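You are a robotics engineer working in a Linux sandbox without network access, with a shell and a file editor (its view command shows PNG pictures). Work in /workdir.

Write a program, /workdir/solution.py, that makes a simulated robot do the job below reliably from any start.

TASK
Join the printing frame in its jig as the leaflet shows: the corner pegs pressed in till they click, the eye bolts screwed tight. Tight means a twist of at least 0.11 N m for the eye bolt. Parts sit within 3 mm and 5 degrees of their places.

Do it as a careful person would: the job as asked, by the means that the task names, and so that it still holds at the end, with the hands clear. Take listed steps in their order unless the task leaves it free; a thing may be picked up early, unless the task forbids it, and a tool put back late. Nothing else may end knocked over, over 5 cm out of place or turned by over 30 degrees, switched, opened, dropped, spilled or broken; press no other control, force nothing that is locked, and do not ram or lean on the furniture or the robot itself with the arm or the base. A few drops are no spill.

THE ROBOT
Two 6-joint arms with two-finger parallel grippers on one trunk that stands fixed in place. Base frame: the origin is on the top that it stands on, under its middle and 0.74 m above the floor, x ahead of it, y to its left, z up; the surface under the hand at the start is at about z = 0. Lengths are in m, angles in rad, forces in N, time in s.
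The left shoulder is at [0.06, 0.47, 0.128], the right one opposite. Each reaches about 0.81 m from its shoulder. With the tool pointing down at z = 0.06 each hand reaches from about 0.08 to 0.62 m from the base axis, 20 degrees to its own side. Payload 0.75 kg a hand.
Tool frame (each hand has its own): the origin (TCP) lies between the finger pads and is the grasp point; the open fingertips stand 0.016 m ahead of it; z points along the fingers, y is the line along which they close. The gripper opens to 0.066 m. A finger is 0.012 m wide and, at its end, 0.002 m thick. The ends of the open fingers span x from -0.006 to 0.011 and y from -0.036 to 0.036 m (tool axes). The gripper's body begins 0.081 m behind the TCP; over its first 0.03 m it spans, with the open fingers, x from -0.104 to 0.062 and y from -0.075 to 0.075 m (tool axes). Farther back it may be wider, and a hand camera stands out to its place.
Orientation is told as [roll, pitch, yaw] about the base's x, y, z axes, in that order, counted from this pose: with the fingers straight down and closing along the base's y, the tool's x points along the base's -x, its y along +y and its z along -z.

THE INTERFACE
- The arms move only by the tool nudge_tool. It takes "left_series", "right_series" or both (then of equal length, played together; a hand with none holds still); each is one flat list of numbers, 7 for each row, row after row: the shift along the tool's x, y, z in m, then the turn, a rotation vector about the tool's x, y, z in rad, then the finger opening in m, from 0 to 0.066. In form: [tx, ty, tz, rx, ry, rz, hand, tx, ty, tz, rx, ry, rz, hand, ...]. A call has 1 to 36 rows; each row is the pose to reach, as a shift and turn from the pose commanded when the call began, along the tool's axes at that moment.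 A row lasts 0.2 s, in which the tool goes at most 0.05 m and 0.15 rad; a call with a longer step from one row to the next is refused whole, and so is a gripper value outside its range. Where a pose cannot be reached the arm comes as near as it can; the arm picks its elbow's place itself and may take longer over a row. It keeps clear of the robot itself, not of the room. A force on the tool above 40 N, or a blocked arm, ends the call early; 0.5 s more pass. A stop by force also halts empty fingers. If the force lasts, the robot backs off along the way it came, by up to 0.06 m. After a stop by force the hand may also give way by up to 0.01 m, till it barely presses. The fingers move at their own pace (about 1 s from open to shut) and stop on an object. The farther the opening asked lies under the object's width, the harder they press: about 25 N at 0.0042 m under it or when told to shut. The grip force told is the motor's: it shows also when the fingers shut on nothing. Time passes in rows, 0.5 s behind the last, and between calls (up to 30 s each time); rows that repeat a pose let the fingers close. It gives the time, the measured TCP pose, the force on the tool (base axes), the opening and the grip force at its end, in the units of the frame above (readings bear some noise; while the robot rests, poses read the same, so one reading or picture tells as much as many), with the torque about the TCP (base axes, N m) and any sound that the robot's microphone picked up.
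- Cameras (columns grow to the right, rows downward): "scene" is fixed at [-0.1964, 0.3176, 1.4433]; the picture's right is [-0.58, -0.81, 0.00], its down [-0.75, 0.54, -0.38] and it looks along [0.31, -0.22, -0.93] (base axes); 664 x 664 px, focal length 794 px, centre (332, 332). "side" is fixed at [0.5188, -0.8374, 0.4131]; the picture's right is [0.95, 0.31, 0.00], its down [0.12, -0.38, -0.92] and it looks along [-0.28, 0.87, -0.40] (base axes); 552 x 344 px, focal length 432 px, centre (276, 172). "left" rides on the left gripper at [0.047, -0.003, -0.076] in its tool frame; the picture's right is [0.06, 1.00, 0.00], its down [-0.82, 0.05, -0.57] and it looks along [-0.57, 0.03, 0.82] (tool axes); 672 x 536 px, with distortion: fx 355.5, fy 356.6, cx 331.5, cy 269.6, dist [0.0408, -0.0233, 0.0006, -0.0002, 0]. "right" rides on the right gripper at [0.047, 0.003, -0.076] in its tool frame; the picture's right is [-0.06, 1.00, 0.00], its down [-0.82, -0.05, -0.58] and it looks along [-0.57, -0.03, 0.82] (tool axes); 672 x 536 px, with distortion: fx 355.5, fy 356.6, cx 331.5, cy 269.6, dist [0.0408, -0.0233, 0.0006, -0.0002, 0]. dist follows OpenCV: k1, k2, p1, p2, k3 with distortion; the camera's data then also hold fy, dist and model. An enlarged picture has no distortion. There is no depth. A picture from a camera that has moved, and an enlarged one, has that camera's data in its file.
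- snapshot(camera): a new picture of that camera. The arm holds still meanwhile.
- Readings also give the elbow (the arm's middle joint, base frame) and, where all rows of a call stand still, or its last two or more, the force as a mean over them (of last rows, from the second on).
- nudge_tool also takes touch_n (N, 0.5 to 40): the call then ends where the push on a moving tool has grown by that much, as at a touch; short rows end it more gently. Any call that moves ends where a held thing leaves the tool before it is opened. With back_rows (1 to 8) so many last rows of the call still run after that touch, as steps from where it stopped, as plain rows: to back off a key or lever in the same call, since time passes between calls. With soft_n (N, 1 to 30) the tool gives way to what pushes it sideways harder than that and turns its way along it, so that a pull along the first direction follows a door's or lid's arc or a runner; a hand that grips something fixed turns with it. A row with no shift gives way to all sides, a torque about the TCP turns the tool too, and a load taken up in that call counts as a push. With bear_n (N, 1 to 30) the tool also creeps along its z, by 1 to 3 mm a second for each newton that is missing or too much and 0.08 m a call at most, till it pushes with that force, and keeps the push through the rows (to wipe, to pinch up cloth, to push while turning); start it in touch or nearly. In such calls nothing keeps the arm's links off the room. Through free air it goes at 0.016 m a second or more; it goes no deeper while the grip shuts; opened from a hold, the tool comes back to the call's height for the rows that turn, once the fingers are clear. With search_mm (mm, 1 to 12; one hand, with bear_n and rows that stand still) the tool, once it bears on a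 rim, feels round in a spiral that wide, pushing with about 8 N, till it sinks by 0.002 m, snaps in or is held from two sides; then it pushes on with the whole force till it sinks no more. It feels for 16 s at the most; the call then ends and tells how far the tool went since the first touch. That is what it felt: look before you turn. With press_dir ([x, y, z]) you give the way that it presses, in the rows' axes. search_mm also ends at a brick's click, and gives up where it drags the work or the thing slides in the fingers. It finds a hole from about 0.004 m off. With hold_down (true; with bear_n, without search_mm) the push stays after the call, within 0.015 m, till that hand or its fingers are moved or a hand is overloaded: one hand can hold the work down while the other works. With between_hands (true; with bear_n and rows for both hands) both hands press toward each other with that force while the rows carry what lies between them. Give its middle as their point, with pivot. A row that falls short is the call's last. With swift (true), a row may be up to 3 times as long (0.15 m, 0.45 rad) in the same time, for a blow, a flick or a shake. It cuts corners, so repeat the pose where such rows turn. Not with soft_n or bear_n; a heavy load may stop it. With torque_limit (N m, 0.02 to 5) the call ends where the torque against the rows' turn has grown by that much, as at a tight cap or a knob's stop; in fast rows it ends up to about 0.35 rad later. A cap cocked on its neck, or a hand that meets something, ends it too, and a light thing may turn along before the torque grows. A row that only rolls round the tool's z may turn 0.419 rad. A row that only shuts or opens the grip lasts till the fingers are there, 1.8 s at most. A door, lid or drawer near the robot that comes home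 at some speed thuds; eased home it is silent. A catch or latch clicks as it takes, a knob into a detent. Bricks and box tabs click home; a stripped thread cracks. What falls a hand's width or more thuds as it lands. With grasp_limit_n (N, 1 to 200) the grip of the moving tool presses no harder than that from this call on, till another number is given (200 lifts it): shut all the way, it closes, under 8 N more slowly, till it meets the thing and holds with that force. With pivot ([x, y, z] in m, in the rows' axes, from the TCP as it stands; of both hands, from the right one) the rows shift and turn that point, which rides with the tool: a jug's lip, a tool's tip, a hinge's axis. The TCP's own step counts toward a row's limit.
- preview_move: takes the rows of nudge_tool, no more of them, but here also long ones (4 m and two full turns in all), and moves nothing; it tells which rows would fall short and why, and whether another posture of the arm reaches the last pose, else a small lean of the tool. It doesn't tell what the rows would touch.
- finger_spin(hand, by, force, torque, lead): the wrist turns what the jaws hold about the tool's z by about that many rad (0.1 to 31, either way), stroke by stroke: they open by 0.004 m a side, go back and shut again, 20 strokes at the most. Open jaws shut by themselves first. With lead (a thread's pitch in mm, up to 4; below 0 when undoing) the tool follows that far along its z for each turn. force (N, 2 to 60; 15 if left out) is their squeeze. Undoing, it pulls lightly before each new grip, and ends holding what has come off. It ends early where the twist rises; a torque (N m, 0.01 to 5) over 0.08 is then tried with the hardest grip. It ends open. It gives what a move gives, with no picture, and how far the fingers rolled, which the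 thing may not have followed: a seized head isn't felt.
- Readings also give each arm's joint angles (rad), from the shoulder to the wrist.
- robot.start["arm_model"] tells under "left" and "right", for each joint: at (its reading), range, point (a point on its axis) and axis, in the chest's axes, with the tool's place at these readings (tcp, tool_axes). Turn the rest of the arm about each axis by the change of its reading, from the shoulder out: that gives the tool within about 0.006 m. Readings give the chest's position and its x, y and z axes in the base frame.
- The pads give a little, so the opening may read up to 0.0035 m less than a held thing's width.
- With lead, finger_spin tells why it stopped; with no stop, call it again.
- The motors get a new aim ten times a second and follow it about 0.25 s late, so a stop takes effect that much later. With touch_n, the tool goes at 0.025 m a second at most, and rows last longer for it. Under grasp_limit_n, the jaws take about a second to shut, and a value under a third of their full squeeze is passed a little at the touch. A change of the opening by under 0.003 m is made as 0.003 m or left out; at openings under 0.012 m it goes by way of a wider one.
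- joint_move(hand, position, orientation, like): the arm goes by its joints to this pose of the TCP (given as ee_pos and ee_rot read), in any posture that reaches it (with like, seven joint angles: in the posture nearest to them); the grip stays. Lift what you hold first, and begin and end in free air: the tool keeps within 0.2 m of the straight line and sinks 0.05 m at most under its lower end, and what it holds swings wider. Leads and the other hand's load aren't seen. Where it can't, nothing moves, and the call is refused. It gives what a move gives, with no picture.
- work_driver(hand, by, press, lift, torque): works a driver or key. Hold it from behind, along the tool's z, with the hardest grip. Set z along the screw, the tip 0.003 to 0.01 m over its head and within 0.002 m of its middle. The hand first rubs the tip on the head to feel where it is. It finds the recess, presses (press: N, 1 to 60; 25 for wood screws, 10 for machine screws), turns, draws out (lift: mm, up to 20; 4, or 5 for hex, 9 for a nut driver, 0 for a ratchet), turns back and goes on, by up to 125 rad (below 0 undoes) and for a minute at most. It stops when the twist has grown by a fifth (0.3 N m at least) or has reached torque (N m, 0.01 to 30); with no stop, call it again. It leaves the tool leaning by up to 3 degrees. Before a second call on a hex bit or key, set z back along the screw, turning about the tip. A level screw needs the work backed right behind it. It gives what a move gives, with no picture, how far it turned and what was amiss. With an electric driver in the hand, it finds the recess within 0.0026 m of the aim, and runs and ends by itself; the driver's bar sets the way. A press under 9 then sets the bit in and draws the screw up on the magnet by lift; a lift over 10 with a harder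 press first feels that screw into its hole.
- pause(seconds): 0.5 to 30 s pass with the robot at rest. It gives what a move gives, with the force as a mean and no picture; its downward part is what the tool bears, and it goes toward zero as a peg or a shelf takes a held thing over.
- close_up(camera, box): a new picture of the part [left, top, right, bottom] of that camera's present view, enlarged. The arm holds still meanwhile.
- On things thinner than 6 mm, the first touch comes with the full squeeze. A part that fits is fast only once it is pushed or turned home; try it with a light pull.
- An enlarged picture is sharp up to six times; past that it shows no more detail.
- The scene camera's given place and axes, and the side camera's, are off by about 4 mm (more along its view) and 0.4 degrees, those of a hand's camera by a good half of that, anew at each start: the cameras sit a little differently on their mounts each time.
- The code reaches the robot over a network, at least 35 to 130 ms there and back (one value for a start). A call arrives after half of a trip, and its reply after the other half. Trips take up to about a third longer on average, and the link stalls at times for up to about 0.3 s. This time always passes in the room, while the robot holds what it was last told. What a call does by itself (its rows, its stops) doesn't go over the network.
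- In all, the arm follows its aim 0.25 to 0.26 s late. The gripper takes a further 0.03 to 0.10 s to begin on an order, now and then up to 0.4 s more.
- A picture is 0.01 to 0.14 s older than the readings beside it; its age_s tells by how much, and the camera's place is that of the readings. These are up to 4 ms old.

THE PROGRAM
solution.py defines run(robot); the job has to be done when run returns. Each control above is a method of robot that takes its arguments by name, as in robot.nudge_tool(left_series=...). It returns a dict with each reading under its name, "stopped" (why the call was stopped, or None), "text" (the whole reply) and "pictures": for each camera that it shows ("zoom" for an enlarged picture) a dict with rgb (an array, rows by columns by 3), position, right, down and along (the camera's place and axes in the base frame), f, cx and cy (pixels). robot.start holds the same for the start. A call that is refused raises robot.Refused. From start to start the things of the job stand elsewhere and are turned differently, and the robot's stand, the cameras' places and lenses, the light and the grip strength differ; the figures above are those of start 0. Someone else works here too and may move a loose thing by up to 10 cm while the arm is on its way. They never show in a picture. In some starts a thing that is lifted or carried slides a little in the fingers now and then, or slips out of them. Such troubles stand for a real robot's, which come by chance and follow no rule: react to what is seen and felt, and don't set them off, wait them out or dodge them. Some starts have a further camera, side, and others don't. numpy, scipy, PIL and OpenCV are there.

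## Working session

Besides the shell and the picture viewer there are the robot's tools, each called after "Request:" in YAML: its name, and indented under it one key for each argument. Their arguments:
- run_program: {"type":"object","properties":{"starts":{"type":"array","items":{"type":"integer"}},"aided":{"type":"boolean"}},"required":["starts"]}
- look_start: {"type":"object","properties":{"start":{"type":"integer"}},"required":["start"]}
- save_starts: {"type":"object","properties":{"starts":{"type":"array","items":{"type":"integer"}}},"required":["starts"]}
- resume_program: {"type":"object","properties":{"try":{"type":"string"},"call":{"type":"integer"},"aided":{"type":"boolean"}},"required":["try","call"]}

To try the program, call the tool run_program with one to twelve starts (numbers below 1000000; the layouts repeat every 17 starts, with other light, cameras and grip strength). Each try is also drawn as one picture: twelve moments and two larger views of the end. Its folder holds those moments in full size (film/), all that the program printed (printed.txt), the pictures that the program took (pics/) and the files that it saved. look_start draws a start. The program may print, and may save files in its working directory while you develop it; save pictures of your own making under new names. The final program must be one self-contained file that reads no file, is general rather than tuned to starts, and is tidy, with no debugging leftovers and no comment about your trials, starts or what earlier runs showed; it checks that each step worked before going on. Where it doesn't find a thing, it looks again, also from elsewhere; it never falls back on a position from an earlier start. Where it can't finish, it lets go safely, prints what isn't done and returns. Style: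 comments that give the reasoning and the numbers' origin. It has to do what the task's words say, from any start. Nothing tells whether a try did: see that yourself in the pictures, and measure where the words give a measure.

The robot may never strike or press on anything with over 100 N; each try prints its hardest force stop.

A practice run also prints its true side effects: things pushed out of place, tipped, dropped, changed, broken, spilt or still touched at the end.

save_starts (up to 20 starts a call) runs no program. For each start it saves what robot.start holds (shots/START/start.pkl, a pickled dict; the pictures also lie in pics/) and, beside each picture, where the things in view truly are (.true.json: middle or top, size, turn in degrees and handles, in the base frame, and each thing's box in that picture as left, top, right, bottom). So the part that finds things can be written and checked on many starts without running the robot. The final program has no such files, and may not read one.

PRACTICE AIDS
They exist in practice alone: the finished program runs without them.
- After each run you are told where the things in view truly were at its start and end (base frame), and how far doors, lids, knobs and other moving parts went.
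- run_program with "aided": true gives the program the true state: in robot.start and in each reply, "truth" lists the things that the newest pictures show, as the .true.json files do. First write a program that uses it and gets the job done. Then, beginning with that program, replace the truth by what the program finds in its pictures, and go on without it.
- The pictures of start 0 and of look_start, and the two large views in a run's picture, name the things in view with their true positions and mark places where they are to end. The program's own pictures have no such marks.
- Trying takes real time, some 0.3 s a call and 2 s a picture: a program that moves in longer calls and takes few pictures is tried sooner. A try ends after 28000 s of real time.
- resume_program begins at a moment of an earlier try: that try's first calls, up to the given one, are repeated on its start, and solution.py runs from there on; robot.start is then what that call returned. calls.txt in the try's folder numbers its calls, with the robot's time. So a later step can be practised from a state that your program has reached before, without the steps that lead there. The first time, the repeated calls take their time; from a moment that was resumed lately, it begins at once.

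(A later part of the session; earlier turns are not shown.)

View /tmp/b.png

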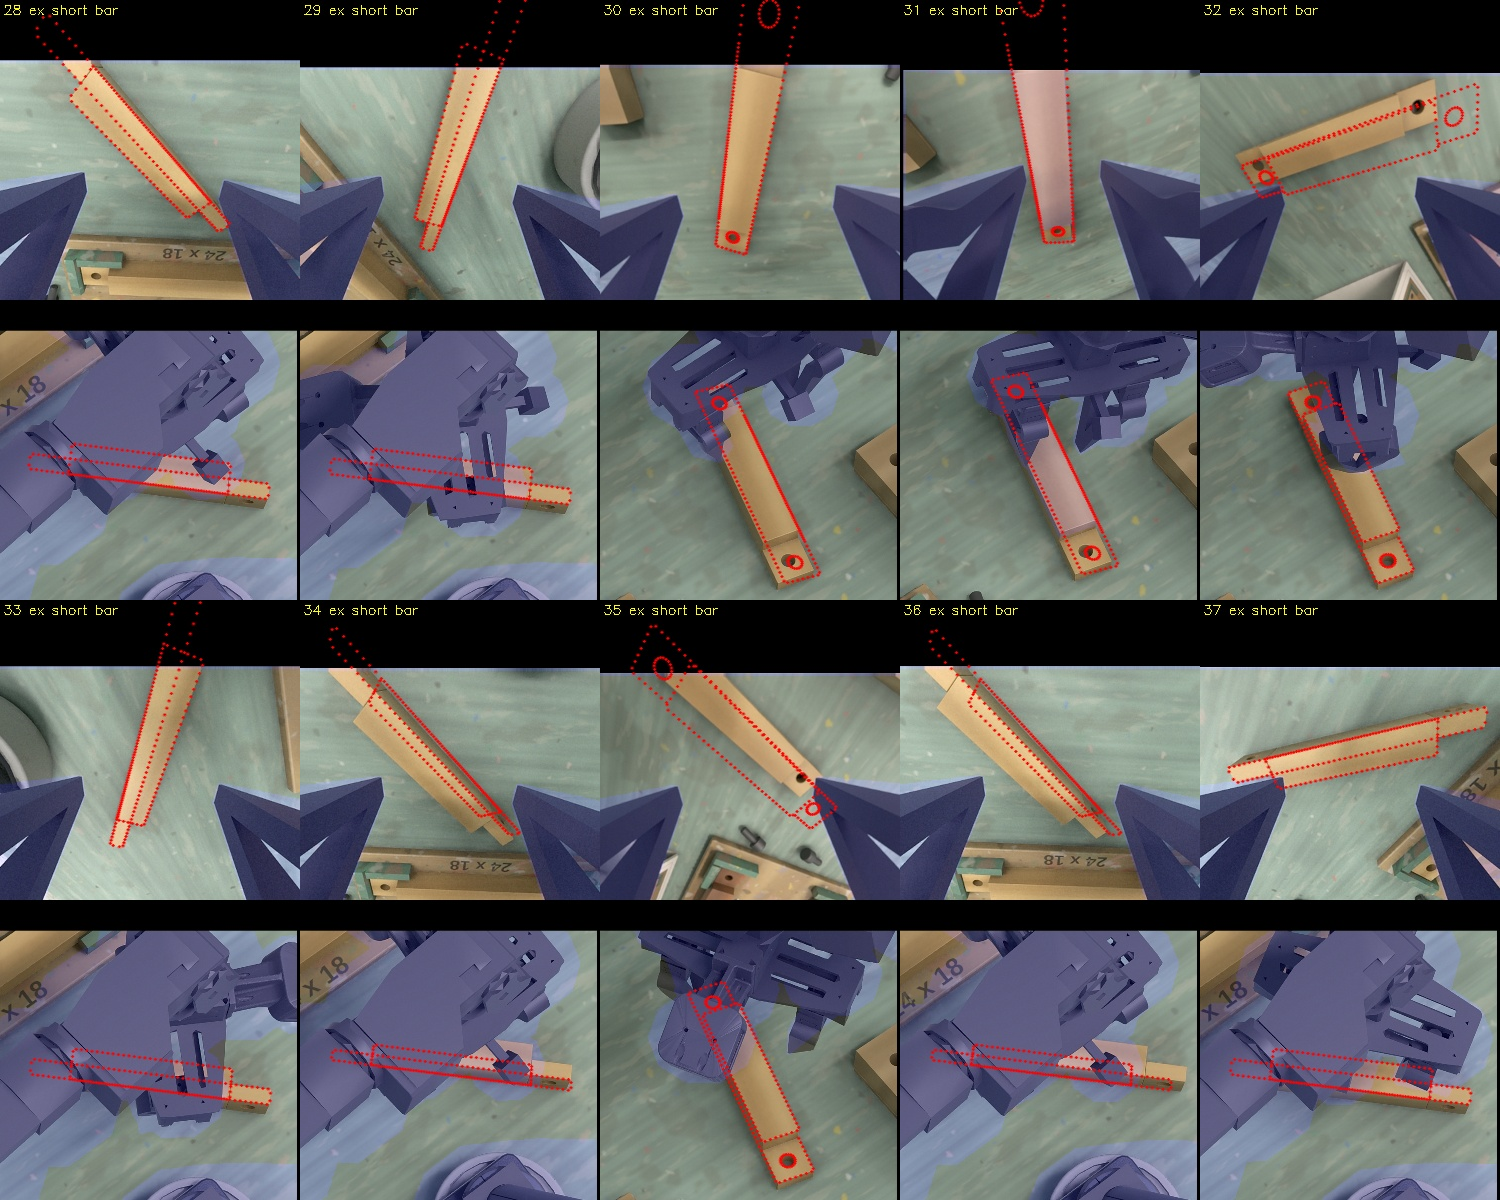

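View /tmp/c.png

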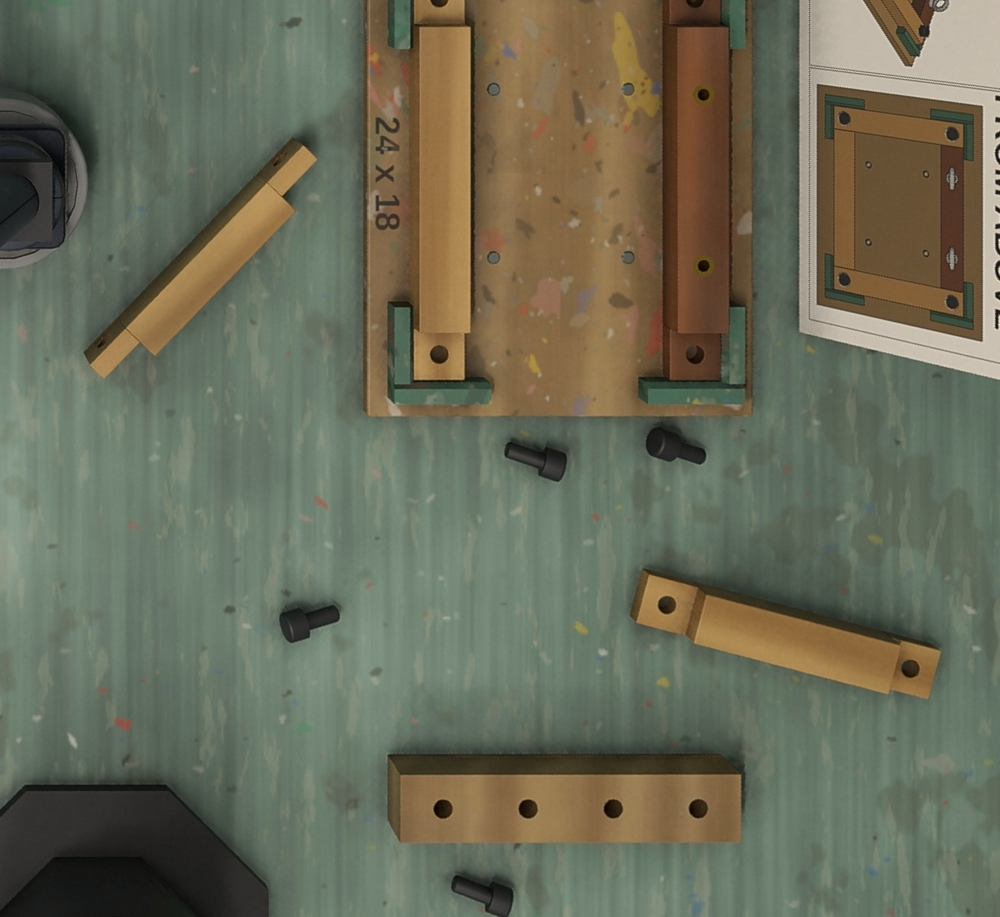

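```bash
cd /workdir; ls data | tail -30; cat dev/parts/d_shapes.py
```

```text
parts_v12
parts_v2
parts_v3
parts_v4
parts_v5
parts_v6
parts_v7
parts_v8
parts_v9
plancrops.pkl
set
solution_v10.py
solution_v11.py
solution_v6.py
solution_v9.py
things0.pkl
things1.pkl
things10.pkl
things11.pkl
things12.pkl
things13.pkl
things14.pkl
things2.pkl
things3.pkl
things4.pkl
things5.pkl
things6.pkl
things7.pkl
things8.pkl
things9.pkl

# ---------------------------------------------------------------- shapes, and fitting them
# Each solid gives its distance field and the edges that an eye may see, as rows of
# [point, direction of the edge, direction out of the solid], all in the thing's own axes.

LEVEL = np.array([0.003, 0.003, 1e-5, 1e-5, 1e-5, 0.03])  # the slack of a thing that lies flat


def best_of(fits):
    return max(fits, key=lambda fit: fit[1])


def circle(count):
    angle = (np.arange(count) + 0.5) * 2 * np.pi / count
    return np.stack([np.cos(angle), np.sin(angle), 0 * angle], 1)


def line_edge(a, b, outward, spacing):
    count = max(2, int(norm(np.subtract(b, a)) / spacing))
    points = a + np.outer((np.arange(count) + 0.5) / count, np.subtract(b, a))
    return np.c_[points, np.tile(np.r_[unit(np.subtract(b, a)), outward], (count, 1))]


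def box_corners(low, high):
    return np.array([[x, y, z] for x in (low[0], high[0]) for y in (low[1], high[1])
                     for z in (low[2], high[2])], float)


class Block:
    """Only the edges of its top are used: those at its foot drown in contact shadow."""

    def __init__(self, a, b, sides=(X, -X, Y, -Y)):
        self.middle, self.half = np.add(a, b) / 2, np.abs(np.subtract(b, a)) / 2
        self.corners = box_corners(a, b)
        rows = []
        for side in sides:
            centre, along = self.middle + (side + Z) * self.half, np.cross(Z, side) * self.half
            rows.append(line_edge(centre - along, centre + along, side, 0.004))
        self.rows = np.vstack(rows)

    def distance(self, points):
        d = np.abs(points - self.middle) - self.half
        return norm(np.maximum(d, 0), axis=-1) + np.minimum(d.max(-1), 0)

    def top_at(self, x):
        return (self.middle[2] + self.half[2]) * (abs(x - self.middle[0]) < self.half[0])

    def edges(self, eye):
        return self.rows


class Rod:
    """A convex body of revolution about z, given by its profile as (z, radius) pairs."""

    def __init__(self, *profile):
        self.z, self.r = np.array(profile).T
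        self.corners = np.vstack([circle(12) * r + Z * z for z, r in profile])
        # The faces from bottom to top: their normals as (outward, upward), and their offsets.
        self.faces = np.vstack([(0, -1), unit(np.c_[np.diff(self.z), -np.diff(self.r)]), (0, 1)])
        self.offsets = (self.faces * np.c_[self.r, self.z][np.r_[0, :len(self.z)]]).sum(1)

    def distance(self, points):
        section = np.stack([np.hypot(points[..., 0], points[..., 1]), points[..., 2]], -1)
        return (section @ self.faces.T - self.offsets).max(-1)

    def skin(self, spacing):
        return revolved([(self.z[0], 0), *zip(self.z, self.r), (self.z[-1], 0)], spacing)

    def edges(self, eye):
        rows, aside = [], np.hypot(*eye[:2])
        for k, (z, r) in enumerate(zip(self.z, self.r)):
            # A rim is outline where just one of its two faces is turned to the eye.
            n, faces = circle(int(r / 0.00022)), self.faces[k:k + 2]
            facing = np.outer(n @ eye, faces[:, 0]) + eye[2] * faces[:, 1] > self.offsets[k:k + 2]
            n = n[facing[:, 0] != facing[:, 1]]
            outward, upward = faces.sum(0)
            rows.append(np.c_[n * r + Z * z, np.cross(Z, n), n * outward + Z * upward])
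            grazing = self.offsets[k] - eye[2] * faces[0, 1]
            if k and z - self.z[k - 1] > 0.002 and abs(grazing) < aside * faces[0, 0]:
                spread = np.arccos(grazing / aside / faces[0, 0])
                for way in (-1, 1):
                    n = turn(Z * (heading(eye) + way * spread))[:, 0]
                    rows.append(line_edge(n * self.r[k - 1] + Z * self.z[k - 1], n * r + Z * z,
                                          n * faces[0, 0] + Z * faces[0, 1], 0.0013))
        return np.vstack(rows)


class Ring:
    """A torus in the x-z plane."""

    def __init__(self, height, radius, wire):
        self.middle, self.radius, self.wire = Z * height, radius, wire
        rim = self.middle + circle(12)[:, [0, 2, 1]] * (radius + wire)
        self.corners = np.vstack([rim + Y * wire, rim - Y * wire])

    def distance(self, points):
        p = points - self.middle
        return np.hypot(np.hypot(p[..., 0], p[..., 2]) - self.radius, p[..., 1]) - self.wire

    def skin(self, spacing):
        section = circle(20)[np.r_[:20, 0], 1::-1] * self.wire + (0, self.radius)
        return revolved(section, spacing)[:, [0, 2, 1, 3, 5, 4]] + np.r_[self.middle, 0, 0, 0]

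    def edges(self, eye):
        out = circle(36)[:, [0, 2, 1]]
        core, along = self.middle + out * self.radius, np.cross(out, Y)
        n = unit(np.cross(along, eye - core))
        return np.vstack([np.c_[core + way * n * self.wire, along, way * n] for way in (1, -1)])


class Shape:
    """Solids, round holes in their tops as (x, y, z, radius), and whether it is all black."""
    # How far it may have slid along, and turned about, the axes of a hand that holds it.
    GRIPPED = (0.003, 0.0007, 0.003, 0.02, 0.1, 0.02)
    # The merit below which a fit is false, and that from which no other attitude need be tried.
    LEAST, SURE = 0.68, 1.0

    def __init__(self, solids, holes=(), black=False):
        self.solids, self.black = solids, black
        self.holes = np.array(holes, float).reshape(-1, 4)
        self.corners = np.vstack([solid.corners for solid in solids])
        self.middle = (self.corners.min(0) + self.corners.max(0)) / 2
        self.radius = norm(self.corners - self.middle, axis=1).max()
        spread = np.vstack([self.corners * (share, 1, 1) for share in (1, 0.8, 0.5, 0.2)])
        self.balls = np.c_[spread, np.zeros(len(spread))]  # points all over it, for collisions

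    def distance(self, points):
        return np.min([solid.distance(points) for solid in self.solids], 0)

    def edges(self, eye):
        """Visible edges; a last column is 1 where the inner side is known to be the darker."""
        rows = np.vstack([solid.edges(eye) for solid in self.solids])
        rows = np.c_[rows, np.full(len(rows), float(self.black))]
        n = circle(20)
        rows = np.vstack([rows] + [np.c_[hole[:3] + n * hole[3], np.cross(Z, n), n, np.ones(20)]
                                   for hole in self.holes])
        steps = np.r_[0, np.geomspace(0.001, 0.04, 14)]
        if self.black:  # black on black doesn't show either
            steps = np.r_[steps, -steps]
        sight = rows[:, :3] + steps[:, None, None] * unit(eye - rows[:, :3])
        return rows[self.distance(sight).min(0) > -0.0002]

    def in_sight(self, T, view):
        return view.look_at(carry(T, self.balls[None, :, :3]))[1].mean()

    def at_rest(self):
        return np.eye(4)

    def underside(self):
        grid = ground_grid((-1, -1), (1.01, 1.01), 0.1, -1).reshape(-1, 3) * (0.95, 0.85, 1)
        return np.vstack([block.middle + grid * block.half for block in self.solids])

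    def grounded(self, R):
        """Its pose when turned by R, with its middle over the origin and its lowest point at 0."""
        T = pose(R) @ shift(-self.middle)
        return shift(-Z * carry(T, self.corners)[:, 2].min()) @ T

    def likenesses(self, T):
        """Poses that a fit may have mistaken for one another."""
        return [T]

    def leans(self, T):
        """Whether it lies otherwise than on level ground."""
        return False

    def slack(self, askew):
        return LEVEL + askew * np.array([0, 0, 0.004, 0.15, 0.15, 0])

    def refit(self, start, views):
        """Like fit; but where it leans or suits poorly, it is sought in all attitudes."""
        askew = self.leans(start)
        fit = self.fit(self.fit(start, views, self.slack(askew))[0], views, self.slack(askew))
        if askew or fit[1] < self.SURE:
            other = self.find(views, start, True)
            return other if other[1] > fit[1] + 0.1 * (not askew) else fit
        return fit

    def fit_held(self, start, views, slack):
        return self.fit(start, views, slack)

    def fit(self, start, views, slack):
        """Its pose near start, a merit (1 leaves no doubt: for wood, 60 % of the edges met), and
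        the share of it that is in sight."""
        T, met, sighted = fit_edges(self, start, views, slack)
        return T, met / 0.6, sighted


class Bar(Shape):
    """A bar that is dropped may land on any of its four long faces."""
    LEAST, SURE = 1.15, 1.42  # even with the wrong face up, 80 % of its edges may be met

    def __init__(self, blocks, holes):
        super().__init__(blocks, holes)
        # For each quarter turn: the axes in which it then stands level, and its shape in them.
        self.faces = [(np.eye(4), Shape(blocks, holes))]
        for quarter in (1, 2, 3):
            T = self.grounded(turn(X * quarter * np.pi / 2))
            rolled = [Block(*carry(T, block.corners[[0, -1]])) for block in blocks]
            through = [(x, 0, max(block.top_at(x) for block in rolled), r)
                       for x, _, _, r in holes if quarter == 2]
            self.faces.append((inv(T), Shape(rolled, through)))

    def quarter(self, T):
        return int(round(np.arctan2(T[2, 1], T[2, 2]) / (np.pi / 2)))

    def leans(self, T):
        return between(T[2, :3] @ self.faces[self.quarter(T)][0][:3, :3], Z) > 0.02

    def likenesses(self, T):
        """Its long edges outvote its ends and holes, so a fit may be off along them."""
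        return [T @ shift(X * along) for along in (0, 0.006, -0.006, 0.012, -0.012)]

    def find(self, views, near, askew):
        """The best fit from poses round near, with each face up, and nearer or farther."""
        along, slack, fits = near[:3, 0], self.slack(askew), []
        sight = unit(views[-1].eye - near[:3, 3])
        steps = [np.r_[sight * depth, along * roll + np.cross(Z, along) * pitch]
                 for depth in np.arange(-2, 4) * 0.007
                 for roll in (0, 0.3, -0.3) for pitch in (0, 0.07, -0.07)]
        for quarter in range(4):
            centred = near @ shift(self.middle) @ pose(turn(X * quarter * np.pi / 2))
            starts = [nudged(centred, step) @ shift(-self.middle) for step in steps]
            T = best_of(self.fit(start, views, slack) for start in starts)[0]
            fits += [self.fit(start, views, slack) for start in self.likenesses(T)]
< truncated lines 296-437 >
...om its tip
    MARK = 0.021  # where it catches the eye: the middle of its dark patch
    ENTRY = 0.015  # it slides 16 mm into its hole, through both bars, before it has to be pressed
    HOLE = 0.0055  # its hole's radius
    RISE, HEAD_HEIGHT = rad(11), 0.010  # as it lies on its tip and its head's rim
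    BLEND = np.eye(7)[0]
    LEANS = [(rise, 0) for rise in rad((-101, -60, -40, -20, 0, 22, 48, 79))]
    # How a hand may take it: its tilts, and (where on the axis, turned by, width, cost). Beside a
    # wall, only the shank or the two ends can be got at.
    TILTS = (0, 0.3, -0.3, 0.55, -0.45, -0.55, -0.65)
    SITES = [(HEAD, 0, 0.018, 0), (0.012, 0, 0.01, 1), (0.017, np.pi / 2, 0.035, 1.5)]

    def __init__(self):
        super().__init__([Rod((0, 0.004), (0.001, 0.0049), (0.024, 0.0049)),
                          Rod((0.022, 0.0089), (0.033, 0.0089), (0.034, 0.008))], black=True)

    def pattern(self, cutout):
        """How like each pixel is to the darkest, greyest spot near the middle that is 9 mm wide.
        Shadows may be darker, but they are narrower and keep the ground's hue."""
        wide = cv2.morphologyEx(blur(cutout.rgb, 1), cv2.MORPH_CLOSE, disc(0.004 / cutout.cell))
        away = np.hypot(*(np.indices(cutout.seen.shape) - len(cutout.seen) // 2)) * cutout.cell
        colours, barred = opponents(wide).reshape(-1, 3), (~cutout.seen | (away > 0.012)).ravel()
        black = colours[(colours[:, 0] + 4 * norm(colours[:, 1:], axis=1) + 99 * barred).argmin()]
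        unlike = (opponents(cutout.rgb) - black) / (0.8, 0.13, 0.2)
        return np.exp(-(unlike ** 2).sum(-1, keepdims=True) ** 2) * cutout.seen[..., None]

    def find(self, views, near, askew):
        starts = self.starts(views, near, askew, 3 + 2 * askew)
        return best_of(self.fit(T, views, self.slack(askew)) for T in starts)

    def fit(self, start, views, slack):
        """Black plastic has a crisp outline. A merit of 1 (80 % of it met) leaves no doubt.

        The fit may settle on the shadow's edge instead, so a poor one is begun again near by.
        """
        fits = []
        for step in (np.zeros(3), *circle(6) @ views[0].T[:3, :3].T * 0.0025):
            T, met, sighted = fit_edges(self, start, views, slack, first=step)
            fits.append((T, met / 0.8 * min(1, sighted / 0.5), sighted))
            if fits[-1][1] > 1.1:
                break
        return best_of(fits)


class EyeBolt(SmallPart):
    SHANK, HEAD, LENGTH = 0.0135, 0.0317, 0.046  # from its tip
    MARK = HEAD
    ENTRY = 0.008  # its thread takes hold some 7 mm down the insert
    HOLE, EYE = 0.0033, 0.028  # the insert's radius, and the width of its eye
    RISE, HEAD_HEIGHT = rad(-10), 0.0066  # as it lies on its collar and its eye
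    BLEND = np.array([0.22, -0.2, -0.23, -0.15, 0.8, -0.1, -1.4])  # its usual shading
    GRIPPED = (0.002, 0.0007, 0.0015, 0.06, 0.1, 0.06)
    LEANS = list(itertools.product((-1.1, -0.7, -0.3, 0.1, 0.5), (-1, -0.5, 0, 0.5, 1, 1.6)))
    TILTS = (0, 0.3, -0.3, 0.55, -0.55, -0.7, -0.75)
    SITES = [(HEAD, 0, EYE, 0), (HEAD, 0.6, EYE, 0.8), (HEAD, -0.6, EYE, 0.8), (0.006, 0, 0.005, 1)]

    def __init__(self):
        super().__init__([Rod((0, 0.0018), (0.0013, 0.0029), (0.015, 0.0029)),
                          Rod((self.SHANK, 0.0078), (0.0153, 0.0076), (0.0195, 0.0042)),
                          Ring(self.HEAD, 0.0112, 0.0031)], black=False)

    def likenesses(self, T, angles=(0, 0.1, -0.1, 0.2, -0.2, 0.32, -0.32)):
        """The eye is round, so a fit may get it right and yet lay the shank on its shadow."""
        return [T @ pose(turn(Y * angle), Z * self.HEAD) @ shift(-Z * self.HEAD)
                for angle in angles]

    fit_held = Shape.fit  # between the black fingers it mirrors them, and has an outline

    def outline(self, start, views, slack):
        T, merit, sighted = self.fit_held(start, views, slack)
        return T, merit * min(1, sighted / 0.85)

    def judge(self, start, views):
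        """Its shading and its outline may each mislead, but seldom both; so both are to judge."""
        T, merit, sighted = self.fit(start, views, self.slack(False))
        return T, (merit + self.outline(T, views, self.slack(False) / 3)[1]) / 2, sighted

    def find(self, views, near, askew):
        """Where it leans on something it mirrors that, so there its outline leads the search:
        first to the eye, then round that to the shank. It never rests on its tip."""
        starts = self.starts(views, near, askew, 30 if askew else 3)
        if askew:
            trace = functools.partial(self.outline, views=views, slack=self.slack(True))
            eyes = sorted((trace(trace(T)[0]) for T in starts), key=lambda fit: -fit[1])[:3]
            starts = [best_of(trace(T) for T in self.likenesses(eye, headings(15))
                              if T[2, 2] < 0.7)[0] for eye, _ in eyes]
        return best_of(self.judge(T, views) for T in starts)

    def refit(self, start, views):
        starts = [start, *self.likenesses(super().refit(start, views)[0])]
        return best_of(self.judge(T, views) for T in starts)

    def pattern(self, cutout):
        """What stands out from a median twice as wide as its wire: that takes away the ground and
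        the straight edges of bigger things. Contrasts over 30 % count for little more."""
        ground = median(cutout.rgb, cutout.seen, 0.016 / cutout.cell)
        return np.tanh((opponents(cutout.rgb) - opponents(ground)) / 0.3) * cutout.seen[..., None]

    def fit(self, start, views, slack):
        """Polished steel mirrors the bench, so its outline fades and its glints pose as edges:
        it is fitted by drawing, in the blend of shadings that suits best. A merit of 1 (the usual
        blend explains 42 % of the light and dark) leaves no doubt."""
        basis = np.diag(slack) if np.ndim(slack) == 1 else np.asarray(slack)
        centred, back = start @ shift(self.middle), shift(-self.middle)
        cutouts = [Cutout(view, centred[:3, 3], 0.03, FINE) for view in views]
        patterns, x = [self.pattern(cutout) for cutout in cutouts], np.zeros(basis.shape[1])
        probes = np.diag(0.0004 / norm(basis.T * (1, 1, 1, 0.015, 0.015, 0.015), axis=1))
        for soft in (3, 3, 2, 2, 1.5, 1.2):
            information, pull, merits = np.eye(len(x)), -x, []
            for cutout, pattern in zip(cutouts, patterns):
                drawn = [self.shadings(nudged(centred, basis @ (x + step)) @ back, cutout, soft)
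                         for step in (0 * x, *probes, *-probes)]
                near = grow(drawn[0][..., 0] > 0.2, 6) & cutout.seen
                layers, pattern = drawn[0][near], blur(pattern, soft - 0.5)[near]
                solve = np.linalg.solve(layers.T @ layers + 40 * np.eye(layers.shape[1]), layers.T)
                usual, light = layers @ self.BLEND, pattern[:, 0]
                blend = np.outer(self.BLEND, X) + solve @ (pattern - np.outer(usual, X))
                miss = pattern - layers @ blend
                J = np.stack([(a[near] - b[near]) @ blend / (2 * size) for a, b, size
                              in zip(drawn[1:], drawn[1 + len(x):], probes.diagonal())])
                J = (J - 0.7 * layers @ (solve @ J)).reshape(len(x), -1)
                # The pattern is good to 0.2, and some 25 neighbouring pixels share their errors.
                w = 1 / (1 + (miss.ravel() / 0.3) ** 2) / (25 * 0.2 ** 2)
                information, pull = information + J * w @ J.T, pull + J * w @ miss.ravel()
                merits.append((usual @ light, usual @ usual, light @ light + 0.02 * len(light)))
            x += np.linalg.solve(information, pull)
        T, (shared, expected, present) = nudged(centred, basis @ x) @ back, np.sum(merits, 0)
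        sighted = max(self.in_sight(T, view) for view in views)
        explained = shared * abs(shared) / (expected * present + 1)
        return T, explained / 0.42 * min(1, sighted / 0.75), sighted


def edge_field(rgb, hidden):
    """Edge directions as complex numbers of the doubled angle, faint and strong ones alike."""
    logs = np.log(blur(rgb.astype(np.float32), 0.9) + 15)
    slope = cv2.Sobel(logs, -1, 1, 0) + 1j * cv2.Sobel(logs, -1, 0, 1)
    field = (slope ** 2).sum(-1) * ~grow(hidden, 2)
    return field / (np.abs(field) + 0.15)


def seek_edges(view, points, along, outward, polar, reach):
    """Look for the best colour step across each edge, up to reach pixels to either side.

    Gives the pixel found, the edge's normal in the picture, the step's strength (0 where
    there is none) and whether the edge is in sight at all.
    """
    pixels = view.project(points)
    normal = unit(view.project(points + along * 1e-4) - pixels)[:, ::-1] * (1, -1)
    facing = ((view.project(points + outward * 1e-4) - pixels) * normal).sum(1)
    normal *= np.where(facing < 0, -1, 1)[:, None]
    offsets = np.arange(-np.ceil(reach) - 2, np.ceil(reach) + 2.1, 0.5)
    across = pixels[:, None] + offsets[:, None] * normal[:, None]
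    colours, seen = view.sample(across)
    for way in (-1.2, 1.2):  # three scan lines side by side tame the sensor's grain
        colours += view.sample(across + way * (normal[:, ::-1] * (1, -1))[:, None])[0]
    slope = ndimage.gaussian_filter1d(np.log(colours + 60), 1.6, axis=1, order=1)
    strength = np.where(polar[:, None] > 0, slope.sum(-1) / np.sqrt(3), norm(slope, axis=-1))
    peak = (strength >= np.roll(strength, 1, 1)) & (strength > np.roll(strength, -1, 1))
    peak &= ndimage.minimum_filter1d(seen, 7, axis=1) & (np.abs(offsets) <= reach)
    merit = np.where(peak, strength, 0)
    k = np.clip((np.minimum(merit, 0.2) * np.exp(-(offsets / reach) ** 2)).argmax(1), 1,
                len(offsets) - 2)
    i = np.arange(len(k))
    a, b, c = strength[i, k - 1], strength[i, k], strength[i, k + 1]
    offset = offsets[k] + 0.25 * np.clip((c - a) / np.maximum(2 * b - a - c, 1e-6), -1, 1)
    middle = len(offsets) // 2
    sighted = seen[:, middle - 3:middle + 4].all(1)
    return pixels + offset[:, None] * normal, normal, merit[i, k], sighted


def fit_edges(shape, start, views, slack, reaches=(0.003, 0.002, 0.0012, 0.0008, 0.0008),
              first=(0, 0, 0)):
    """Pull a shape's edges onto the pictures' edges, looking less far (reaches, m) each round.

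    slack is how far the pose may be from start (one sigma): a 6 x n matrix whose columns are
    steps of the shape's middle as for nudged(), or just its diagonal. Gives the pose, the share
    of the edges in sight that were met, and the share that is in sight in the best view.
    """
    basis = np.diag(slack) if np.ndim(slack) == 1 else np.asarray(slack)
    centred, back = start @ shift(shape.middle), shift(-shape.middle)
    shifts = basis[:3]
    x = np.linalg.solve(shifts.T @ shifts + 1e-6 * np.eye(basis.shape[1]), shifts.T @ first)
    for reach in reaches:
        T = nudged(centred, basis @ x) @ back
        middle, rows, sighted, share = carry(T, shape.middle), [], 0, 0
        for view in views:
            edges = shape.edges(carry(inv(T), view.eye))
            points, scale = carry(T, edges[:, :3]), view.scale(middle)
            found, normal, strength, seen = seek_edges(
                view, points, edges[:, 3:6] @ T[:3, :3].T, edges[:, 6:9] @ T[:3, :3].T,
                edges[:, 9], max(reach * scale, 2.0))
            pixels = view.project(points)
            pull = np.stack([((view.project(points + 1e-5 * axis) - pixels) * normal).sum(1)
                             for axis in np.eye(3)], 1) / 1e-5
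            miss = ((found - pixels) * normal).sum(1)
            # An edge is good to half a pixel, and the model to a quarter of a millimetre.
            noise = np.hypot(0.5, 0.00025 * scale)
            block = np.c_[np.c_[pull, np.cross(points - middle, pull)] @ basis, miss] / noise
            weight = np.clip((strength - 0.008) / 0.02, 0, 1) * seen
            rows.append(np.c_[block, weight])
            sighted, share = sighted + seen.sum(), max(share, seen.mean())
        rows = np.vstack(rows)
        J, miss, weight = rows[:, :-2], rows[:, -2], rows[:, -1]
        step = np.zeros_like(x)
        for width in (max(1.5, reach / 0.0005), max(1.5, reach / 0.001), max(1.2, reach / 0.0015)):
            # Neighbouring edge points share their errors, so four count as one.
            w = 0.25 * weight / (1 + ((miss - J @ step) / width) ** 2) ** 2
            step = np.linalg.solve(J.T @ (J * w[:, None]) + np.eye(len(x)), J.T @ (w * miss) - x)
        x += step
    met = (weight * (np.abs(miss - J @ step) < 1.5)).sum()
    return nudged(centred, basis @ x) @ back, met / max(sighted, 1), share


# The parts, measured in enlarged pictures. Bars, holders and the jig have their origin under
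# their middle and their length along x; pegs and bolts have it at their tip and z to their head.
BOARD, STOP, BAR, LAP, WIDTH = 0.012, 0.028, 0.024, 0.012, 0.030
TOP = BOARD + BAR  # of the joined frame
SCREWS = Rims([(x, y, BOARD + 0.001, 0.0035) for x in (-0.05, 0.05) for y in (-0.04, 0.04)], False)


def long_bar(inserts):
    ends = [Block((way * 0.09, -0.015, 0), (way * 0.12, 0.015, LAP), (way * X, Y, -Y))
            for way in (1, -1)]
    return Bar([Block((-0.09, -0.015, 0), (0.09, 0.015, BAR))] + ends,
               [(x, 0, LAP, Peg.HOLE) for x in (0.105, -0.105)]
               + [(x, 0, BAR, EyeBolt.HOLE) for x in inserts])


def jig_shape():
    solids = [Block((-0.145, -0.115, 0), (0.145, 0.115, BOARD))]
    for corner in box_corners((-1, -1, 1), (1, 1, 1))[::2]:
        x, y = corner[0] * X, corner[1] * Y
        solids += [Block(corner * (0.121, 0.045, BOARD), corner * (0.133, 0.103, STOP), (x, y, -y)),
                   Block(corner * (0.075, 0.091, BOARD), corner * (0.121, 0.103, STOP), (-x, y))]
    return Shape(solids)


SHAPES = {
    "pale bar": long_bar(()),
    "dark bar": long_bar((0.05, -0.05)),
    "short bar": Bar([Block((-0.09, -0.015, LAP), (0.09, 0.015, BAR)),
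                      Block((-0.06, -0.015, 0), (0.06, 0.015, BAR), (Y,))],
                     [(x, 0, BAR, Peg.HOLE) for x in (0.075, -0.075)]),
    "peg holder": Bar([Block((-0.1, -0.02, 0), (0.1, 0.02, 0.03))],
                      [(x, 0, 0.03, 0.0058) for x in (0.075, -0.075, 0.025, -0.025)]),
    "bolt holder": Bar([Block((-0.06, -0.02, 0), (0.06, 0.02, 0.024))],
                       [(x, 0, 0.024, 0.0038) for x in (0.0325, -0.0325)]),
    "peg": Peg(),
    "bolt": EyeBolt(),
    "jig": jig_shape(),
    # Obstacles, drawn generously. The leaflet's y runs up its face; the mast leans back.
    "leaflet": Shape([Block((-0.225, 0, -0.012), (0.225, 0.345, 0.006)),
                      Block((-0.235, 0.04, 0), (0.235, 0.345, 0.018))]),
    "mast": Shape([Rod((0, 0.065), (0.1, 0.065), (0.6, 0.05))]),
    "stand": Shape([Rod((0, 0.12), (0.082, 0.12)), Rod((0, 0.085), (0.16, 0.085))]),
    "clutter": Shape([Rod((0, 0.075), (0.1, 0.075))]),
}
```

```bash
cd /workdir/dev; cat parts/e_find.py; cat t_tip.py; cat vt.py
```

```text
# ---------------------------------------------------------------- finding things in a plan view

SMALL = ("peg", "bolt")
STOCK = {"peg holder": 1, "dark bar": 1, "pale bar": 1, "short bar": 2, "bolt holder": 1,
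         "peg": 4, "bolt": 2}


class Thing:
    def __init__(self, kind, T, merit=1.0):
        self.kind, self.T, self.shape = kind, T, SHAPES[kind]
        self.merit = merit  # how well its shape suited the pictures
        self.views = []  # pictures of it since it last moved
        self.mounted = False  # whether it is in its place in the frame

    @property
    def middle(self):
        return carry(self.T, self.shape.middle)

    @property
    def askew(self):
        return self.shape.leans(self.T)

    @property
    def points(self):
        return carry(self.T, self.shape.balls[:, :3])

    def distance(self, points):
        return self.shape.distance(carry(inv(self.T), points))

    def overlaps(self, other):
        return (norm(self.middle - other.middle) < 0.012
                or (other.distance(self.points) < 0.002).mean() > 0.3)

    def bodies(self):
        return [carry(self.T, solid.corners) for solid in self.shape.solids]


class Tones:
    """A plan view's pixels sorted by colour against the green bench, which takes out the cast.

    In natural logarithms, wood is 0.5 to 0.8 warmer (red over blue) and 0.3 to 0.55 redder (red
    over green) than the bench; grey things are 0.1 to 0.2 redder; shadows keep the bench's hue.
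    """

    def __init__(self, plan):
        self.plan, self.cell = plan, plan.eye[2] / plan.focal
        seen = plan.hidden == 0
        r, g, b = np.moveaxis(np.log(blur(plan.rgb.astype(np.float32), 1.2) + 6), -1, 0)
        light, red, warm = (r + g + b) / 3, r - g, r - b
        sparse = [a[::5, ::5][seen[::5, ::5]] for a in (light, red, warm)]
        bench = sparse[1] < np.percentile(sparse[1], 8) + 0.12
        self.light, self.red, self.warm = (a - np.median(s[bench])
                                           for a, s in zip((light, red, warm), sparse))
        self.wood = seen & (self.warm > 0.33) & (self.red > 0.17)
        self.green = seen & (np.abs(self.red) < 0.08) & (np.abs(self.warm) < 0.2)
        self.white = seen & (self.light > 0.1) & (self.red > 0.1) & (self.warm < 0.33)

    def wood_of(self, kind):
        """By this measure the dark bar has 0.22, and the pale ones 0.09."""
        return self.wood & ((self.red - 0.4 * self.warm > 0.155) == (kind == "dark bar"))

    def pixels(self, length):
        return max(1, int(round(length / self.cell)))

    def blobs(self, mask, least, most):
        """Middles and masks' labels of the blobs whose area (m^2) is in that range."""
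        _, labels, stats, middles = cv2.connectedComponentsWithStats(mask.astype(np.uint8))
        area = stats[:, cv2.CC_STAT_AREA] * self.cell ** 2
        keep = [i for i in np.argsort(-area) if i and least < area[i] < most]
        return middles[keep], keep, labels

    def rings(self, field, inner, outer, order):
        """How well a field of directions (times order) points outward all round each pixel."""
        n = self.pixels(outer) + 1
        spot = ground_grid((-n, -n), (n + 1, n + 1), 1) @ (1, 1j, 0) * self.cell
        band = (abs(spot) > inner) & (abs(spot) < outer)
        ring = band * np.exp(1j * order * np.angle(spot)) / band.sum()
        return sum(cv2.filter2D(part(field), -1, part(ring)) for part in (np.real, np.imag))

    def peaks(self, score, least, apart):
        highest = cv2.dilate(score, np.ones((self.pixels(apart),) * 2, np.uint8))
        rows, columns = np.nonzero((score > least) & (score >= highest))
        return np.c_[columns, rows][np.argsort(-score[rows, columns])]


def match_stencil(plan, field, z, stencil):
    """The level pose at which stencil(points), at height z, best covers a field over the plan's
    pixels, and the share of it that is then met."""
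    cell, best = 0.003, (None, -np.inf)
    grid = ground_grid((-0.2, -0.9), (0.9, 0.9), cell, z)
    spots = ground_grid((-0.2, -0.2), (0.2, 0.2), cell, z)
    pixels = plan.project(grid).astype(np.float32)
    field = cv2.remap(blur(field.astype(np.float32), 2), pixels, None, cv2.INTER_LINEAR)
    for yaw in rad(np.arange(-180, 0, 2)):  # this half turn keeps a thing's y away from the robot
        weights = stencil(spots @ turn(Z * yaw)).astype(np.float32)
        _, value, _, (u, v) = cv2.minMaxLoc(cv2.matchTemplate(field, weights, cv2.TM_CCORR))
        T = flat(*(grid[v, u] - spots[0, 0]), yaw)
        best = best_of([best, (T, value / (weights > 0).sum())])
    return best


def find_jig(tones):
    """Match a stencil of the board, with its green stops and a bare rim, to the wood."""
    shape = SHAPES["jig"]

    def stencil(points):
        board = shape.solids[0].distance(points - 0.001 * Z)
        bare = shape.distance(points + 0.008 * Z) > 0
        return np.where((board < 0) & bare, 1, -2 * (board < 0.009))

    T, share = match_stencil(tones.plan, tones.wood, BOARD, stencil)
    if share > 0.5:  # its edges have shadows 3 mm beside them, so its four screws lead the way
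        return Thing("jig", SCREWS.fit(T, [tones.plan], LEVEL * 2, 0.008)[0])


def find_leaflet(tones):
    """The big white card, by its lower edge, which stands on the bench. It slopes at 54 degrees."""
    _, keep, labels = tones.blobs(grow(tones.white, tones.pixels(0.003)), 0.02, 0.4)
    for label in keep:
        hull = cv2.convexHull(cv2.findNonZero((labels == label).astype(np.uint8)))
        corners = tones.plan.on_plane(cv2.approxPolyDP(hull, tones.pixels(0.008), True)[:, 0], 0)
        sides = [(a, b) for a, b in zip(corners, np.roll(corners, 1, 0))
                 if 0.2 < norm(a - b) < 0.5 and abs(unit(a - b)[1]) > 0.9]
        if sides and corners[:, 0].min() > 0.3:  # the pale floor lies nearer than that
            a, b = sorted(min(sides, key=lambda side: side[0][0] + side[1][0]), key=lambda p: p[1])
            return Thing("leaflet", flat(*(a + b) / 2, heading(a - b)) @ pose(turn(X * rad(54))))


def find_holes(tones):
    """Pixels where the picture gets lighter outward all round a hole's rim, with wood beyond."""
    slope = cv2.Sobel(tones.light, -1, 1, 0) + 1j * cv2.Sobel(tones.light, -1, 0, 1)
    score = tones.rings(slope / (np.abs(slope) + 0.3), 0.003, 0.006, 1)
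    score *= tones.rings(tones.wood.astype(np.complex64), 0.008, 0.011, 0) > 0.6
    return tones.peaks(score, 0.3, 0.016)


def find_wood(tones, floor, kinds):
    """Bars and holders: two holes at the right distance suggest one, its edges must confirm it."""
    plan, holes, found = tones.plan, find_holes(tones), []
    for kind in kinds:
        shape, wood = SHAPES[kind], tones.wood_of(kind)
        half, height = shape.holes[0, [0, 2]]
        top = np.outer(np.linspace(-0.8, 0.8, 30), X * half) + Z * shape.corners[:, 2].max()
        top = np.vstack([top + 0.01 * Y, top - 0.01 * Y])
        for pair in ((a, b) for i, a in enumerate(holes) for b in holes[:i]):
            a, b = plan.on_plane(pair, height)
            z = floor((a + b) / 2)
            a, b = plan.on_plane(pair, height + z)
            if abs(norm(a - b) - 2 * half) > 0.005:
                continue
            T = flat(*((a + b) / 2)[:2], z, heading(a - b))
            at = plan.project(carry(T, top)).T[::-1]
            if (ndimage.map_coordinates(wood, at, order=0).mean() < 0.8
                    or any(t.distance(carry(T, top)).min() < 0.002 for t in found)):
                continue
            # The further holes tell the dark bar from the pale one, the holder from a short bar.
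            inside, beside = (ndimage.map_coordinates(
                tones.light, plan.project(carry(T, shape.holes[:, :3] + step)).T[::-1], order=0)
                for step in (0, 0.01 * X))
            if (beside - inside)[2:].min(initial=1) < 0.25:
                continue
            T, met, _ = fit_edges(shape, T, [plan], LEVEL)
            if met > 0.63:
                found.append(Thing(kind, T, met / 0.6))
    return found


def small_spots(tones, seen):
    """Pixels where a bolt may be (narrow white glints) and where a peg may be (a dark grey spot),
    the likeliest first. Bolts score 0.1 and more, pegs 0.65; few spots of paint come near that."""
    light = 128 + 60 * tones.light
    narrow, broad = ((light - median(light, seen, tones.pixels(width))) / 18
                     for width in (0.012, 0.05))
    grey = seen & (tones.red > 0.03) & (np.abs(tones.warm - 0.08) < 0.22)
    glints = blur(np.clip(np.minimum(narrow, broad + 0.3) - 0.3, 0, 1) * grey, tones.pixels(0.008))
    dark = blur(np.clip(-broad, 0, 1) * grey, tones.pixels(0.006))
    # A bolt's eye, a ring of edges, tells better where its head is.
    eyes = tones.rings(edge_field(tones.plan.rgb, ~seen), 0.0075, 0.015, 2) * (glints > 0.04)
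    return {"bolt": tones.peaks(glints + np.maximum(eyes - 0.23, 0), 0.07, 0.03),
            "peg": tones.peaks(dark - glints, 0.42, 0.03)}


from vt import *
import pickle
def load(f):
    d=pickle.load(open(f,'rb'));vs=[]
    for a,h,fo,c,T in d['views']:
        v=View(cv2.imdecode(a,1),fo,c,T);v.hidden=cv2.imdecode(h,0);vs.append(v)
    return d,vs
for f in sorted(glob.glob('/workdir/runs/049_*/v/*.pkl')):
    d=pickle.load(open(f,'rb'))
    if not(d['tag'].startswith('ex') and 'bar' in d['tag']): continue
    sh=SHAPES[d['tag'][3:]];T=d['T0'];ex=wrap(np.arctan2(T[2,1],T[2,2]),np.pi/2)
    if abs(ex)<.4 or tilt_of(d['H'])<.8: continue
    d,vs=load(f)
    c=carry(T,sh.corners);e=c[c[:,2].argmin()];to=e*(1,1,0)+Z*(BOARD if e[2]>.008 else 0)
    P=shift(to)@pose(turn(-T[:3,0]*ex))@shift(-e)@T
    vs=[v for v in vs if sh.in_sight(P,v)>.2]
    F,m,s=sh.refit(P,vs)
    print(f[14:],d['tag'],sh.quarter(P),'->',sh.quarter(F),'%.2f %.2f'%(m,s),len(vs),(P[:3,:3].T@(carry(F,sh.middle)-carry(P,sh.middle))*1e3).round(1),'leans'*int(sh.leans(F)),flush=True)
from lib import *
import lib,sys,glob,pickle,time,spy
spy.__dict__.update({k:v for k,v in lib.__dict__.items() if not k.startswith('__')})
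from spy import overlay
np.set_printoptions(suppress=True,precision=2,linewidth=190)
def loadv(f):
    d=pickle.load(open(f,'rb'));vs=[]
    for rgb,hid,fo,c,T in d['views']:
        v=View(cv2.imdecode(rgb,1),fo,c,T);v.hidden=cv2.imdecode(hid,0);vs.append(v)
    d['views']=vs;d['f']=f;return d
def allv(pat,tag):
    for f in sorted(glob.glob('/workdir/runs/%s/v/*.pkl'%pat)):
        if tag in pickle.load(open(f,'rb'))['tag']: yield loadv(f)
def sheet(ims,cols,out='/tmp/a.png'):
    ims=list(ims)
    while len(ims)%cols: ims.append(ims[0]*0)
    cv2.imwrite(out,np.vstack([np.hstack(ims[i:i+cols]) for i in range(0,len(ims),cols)])[...,::-1])
```

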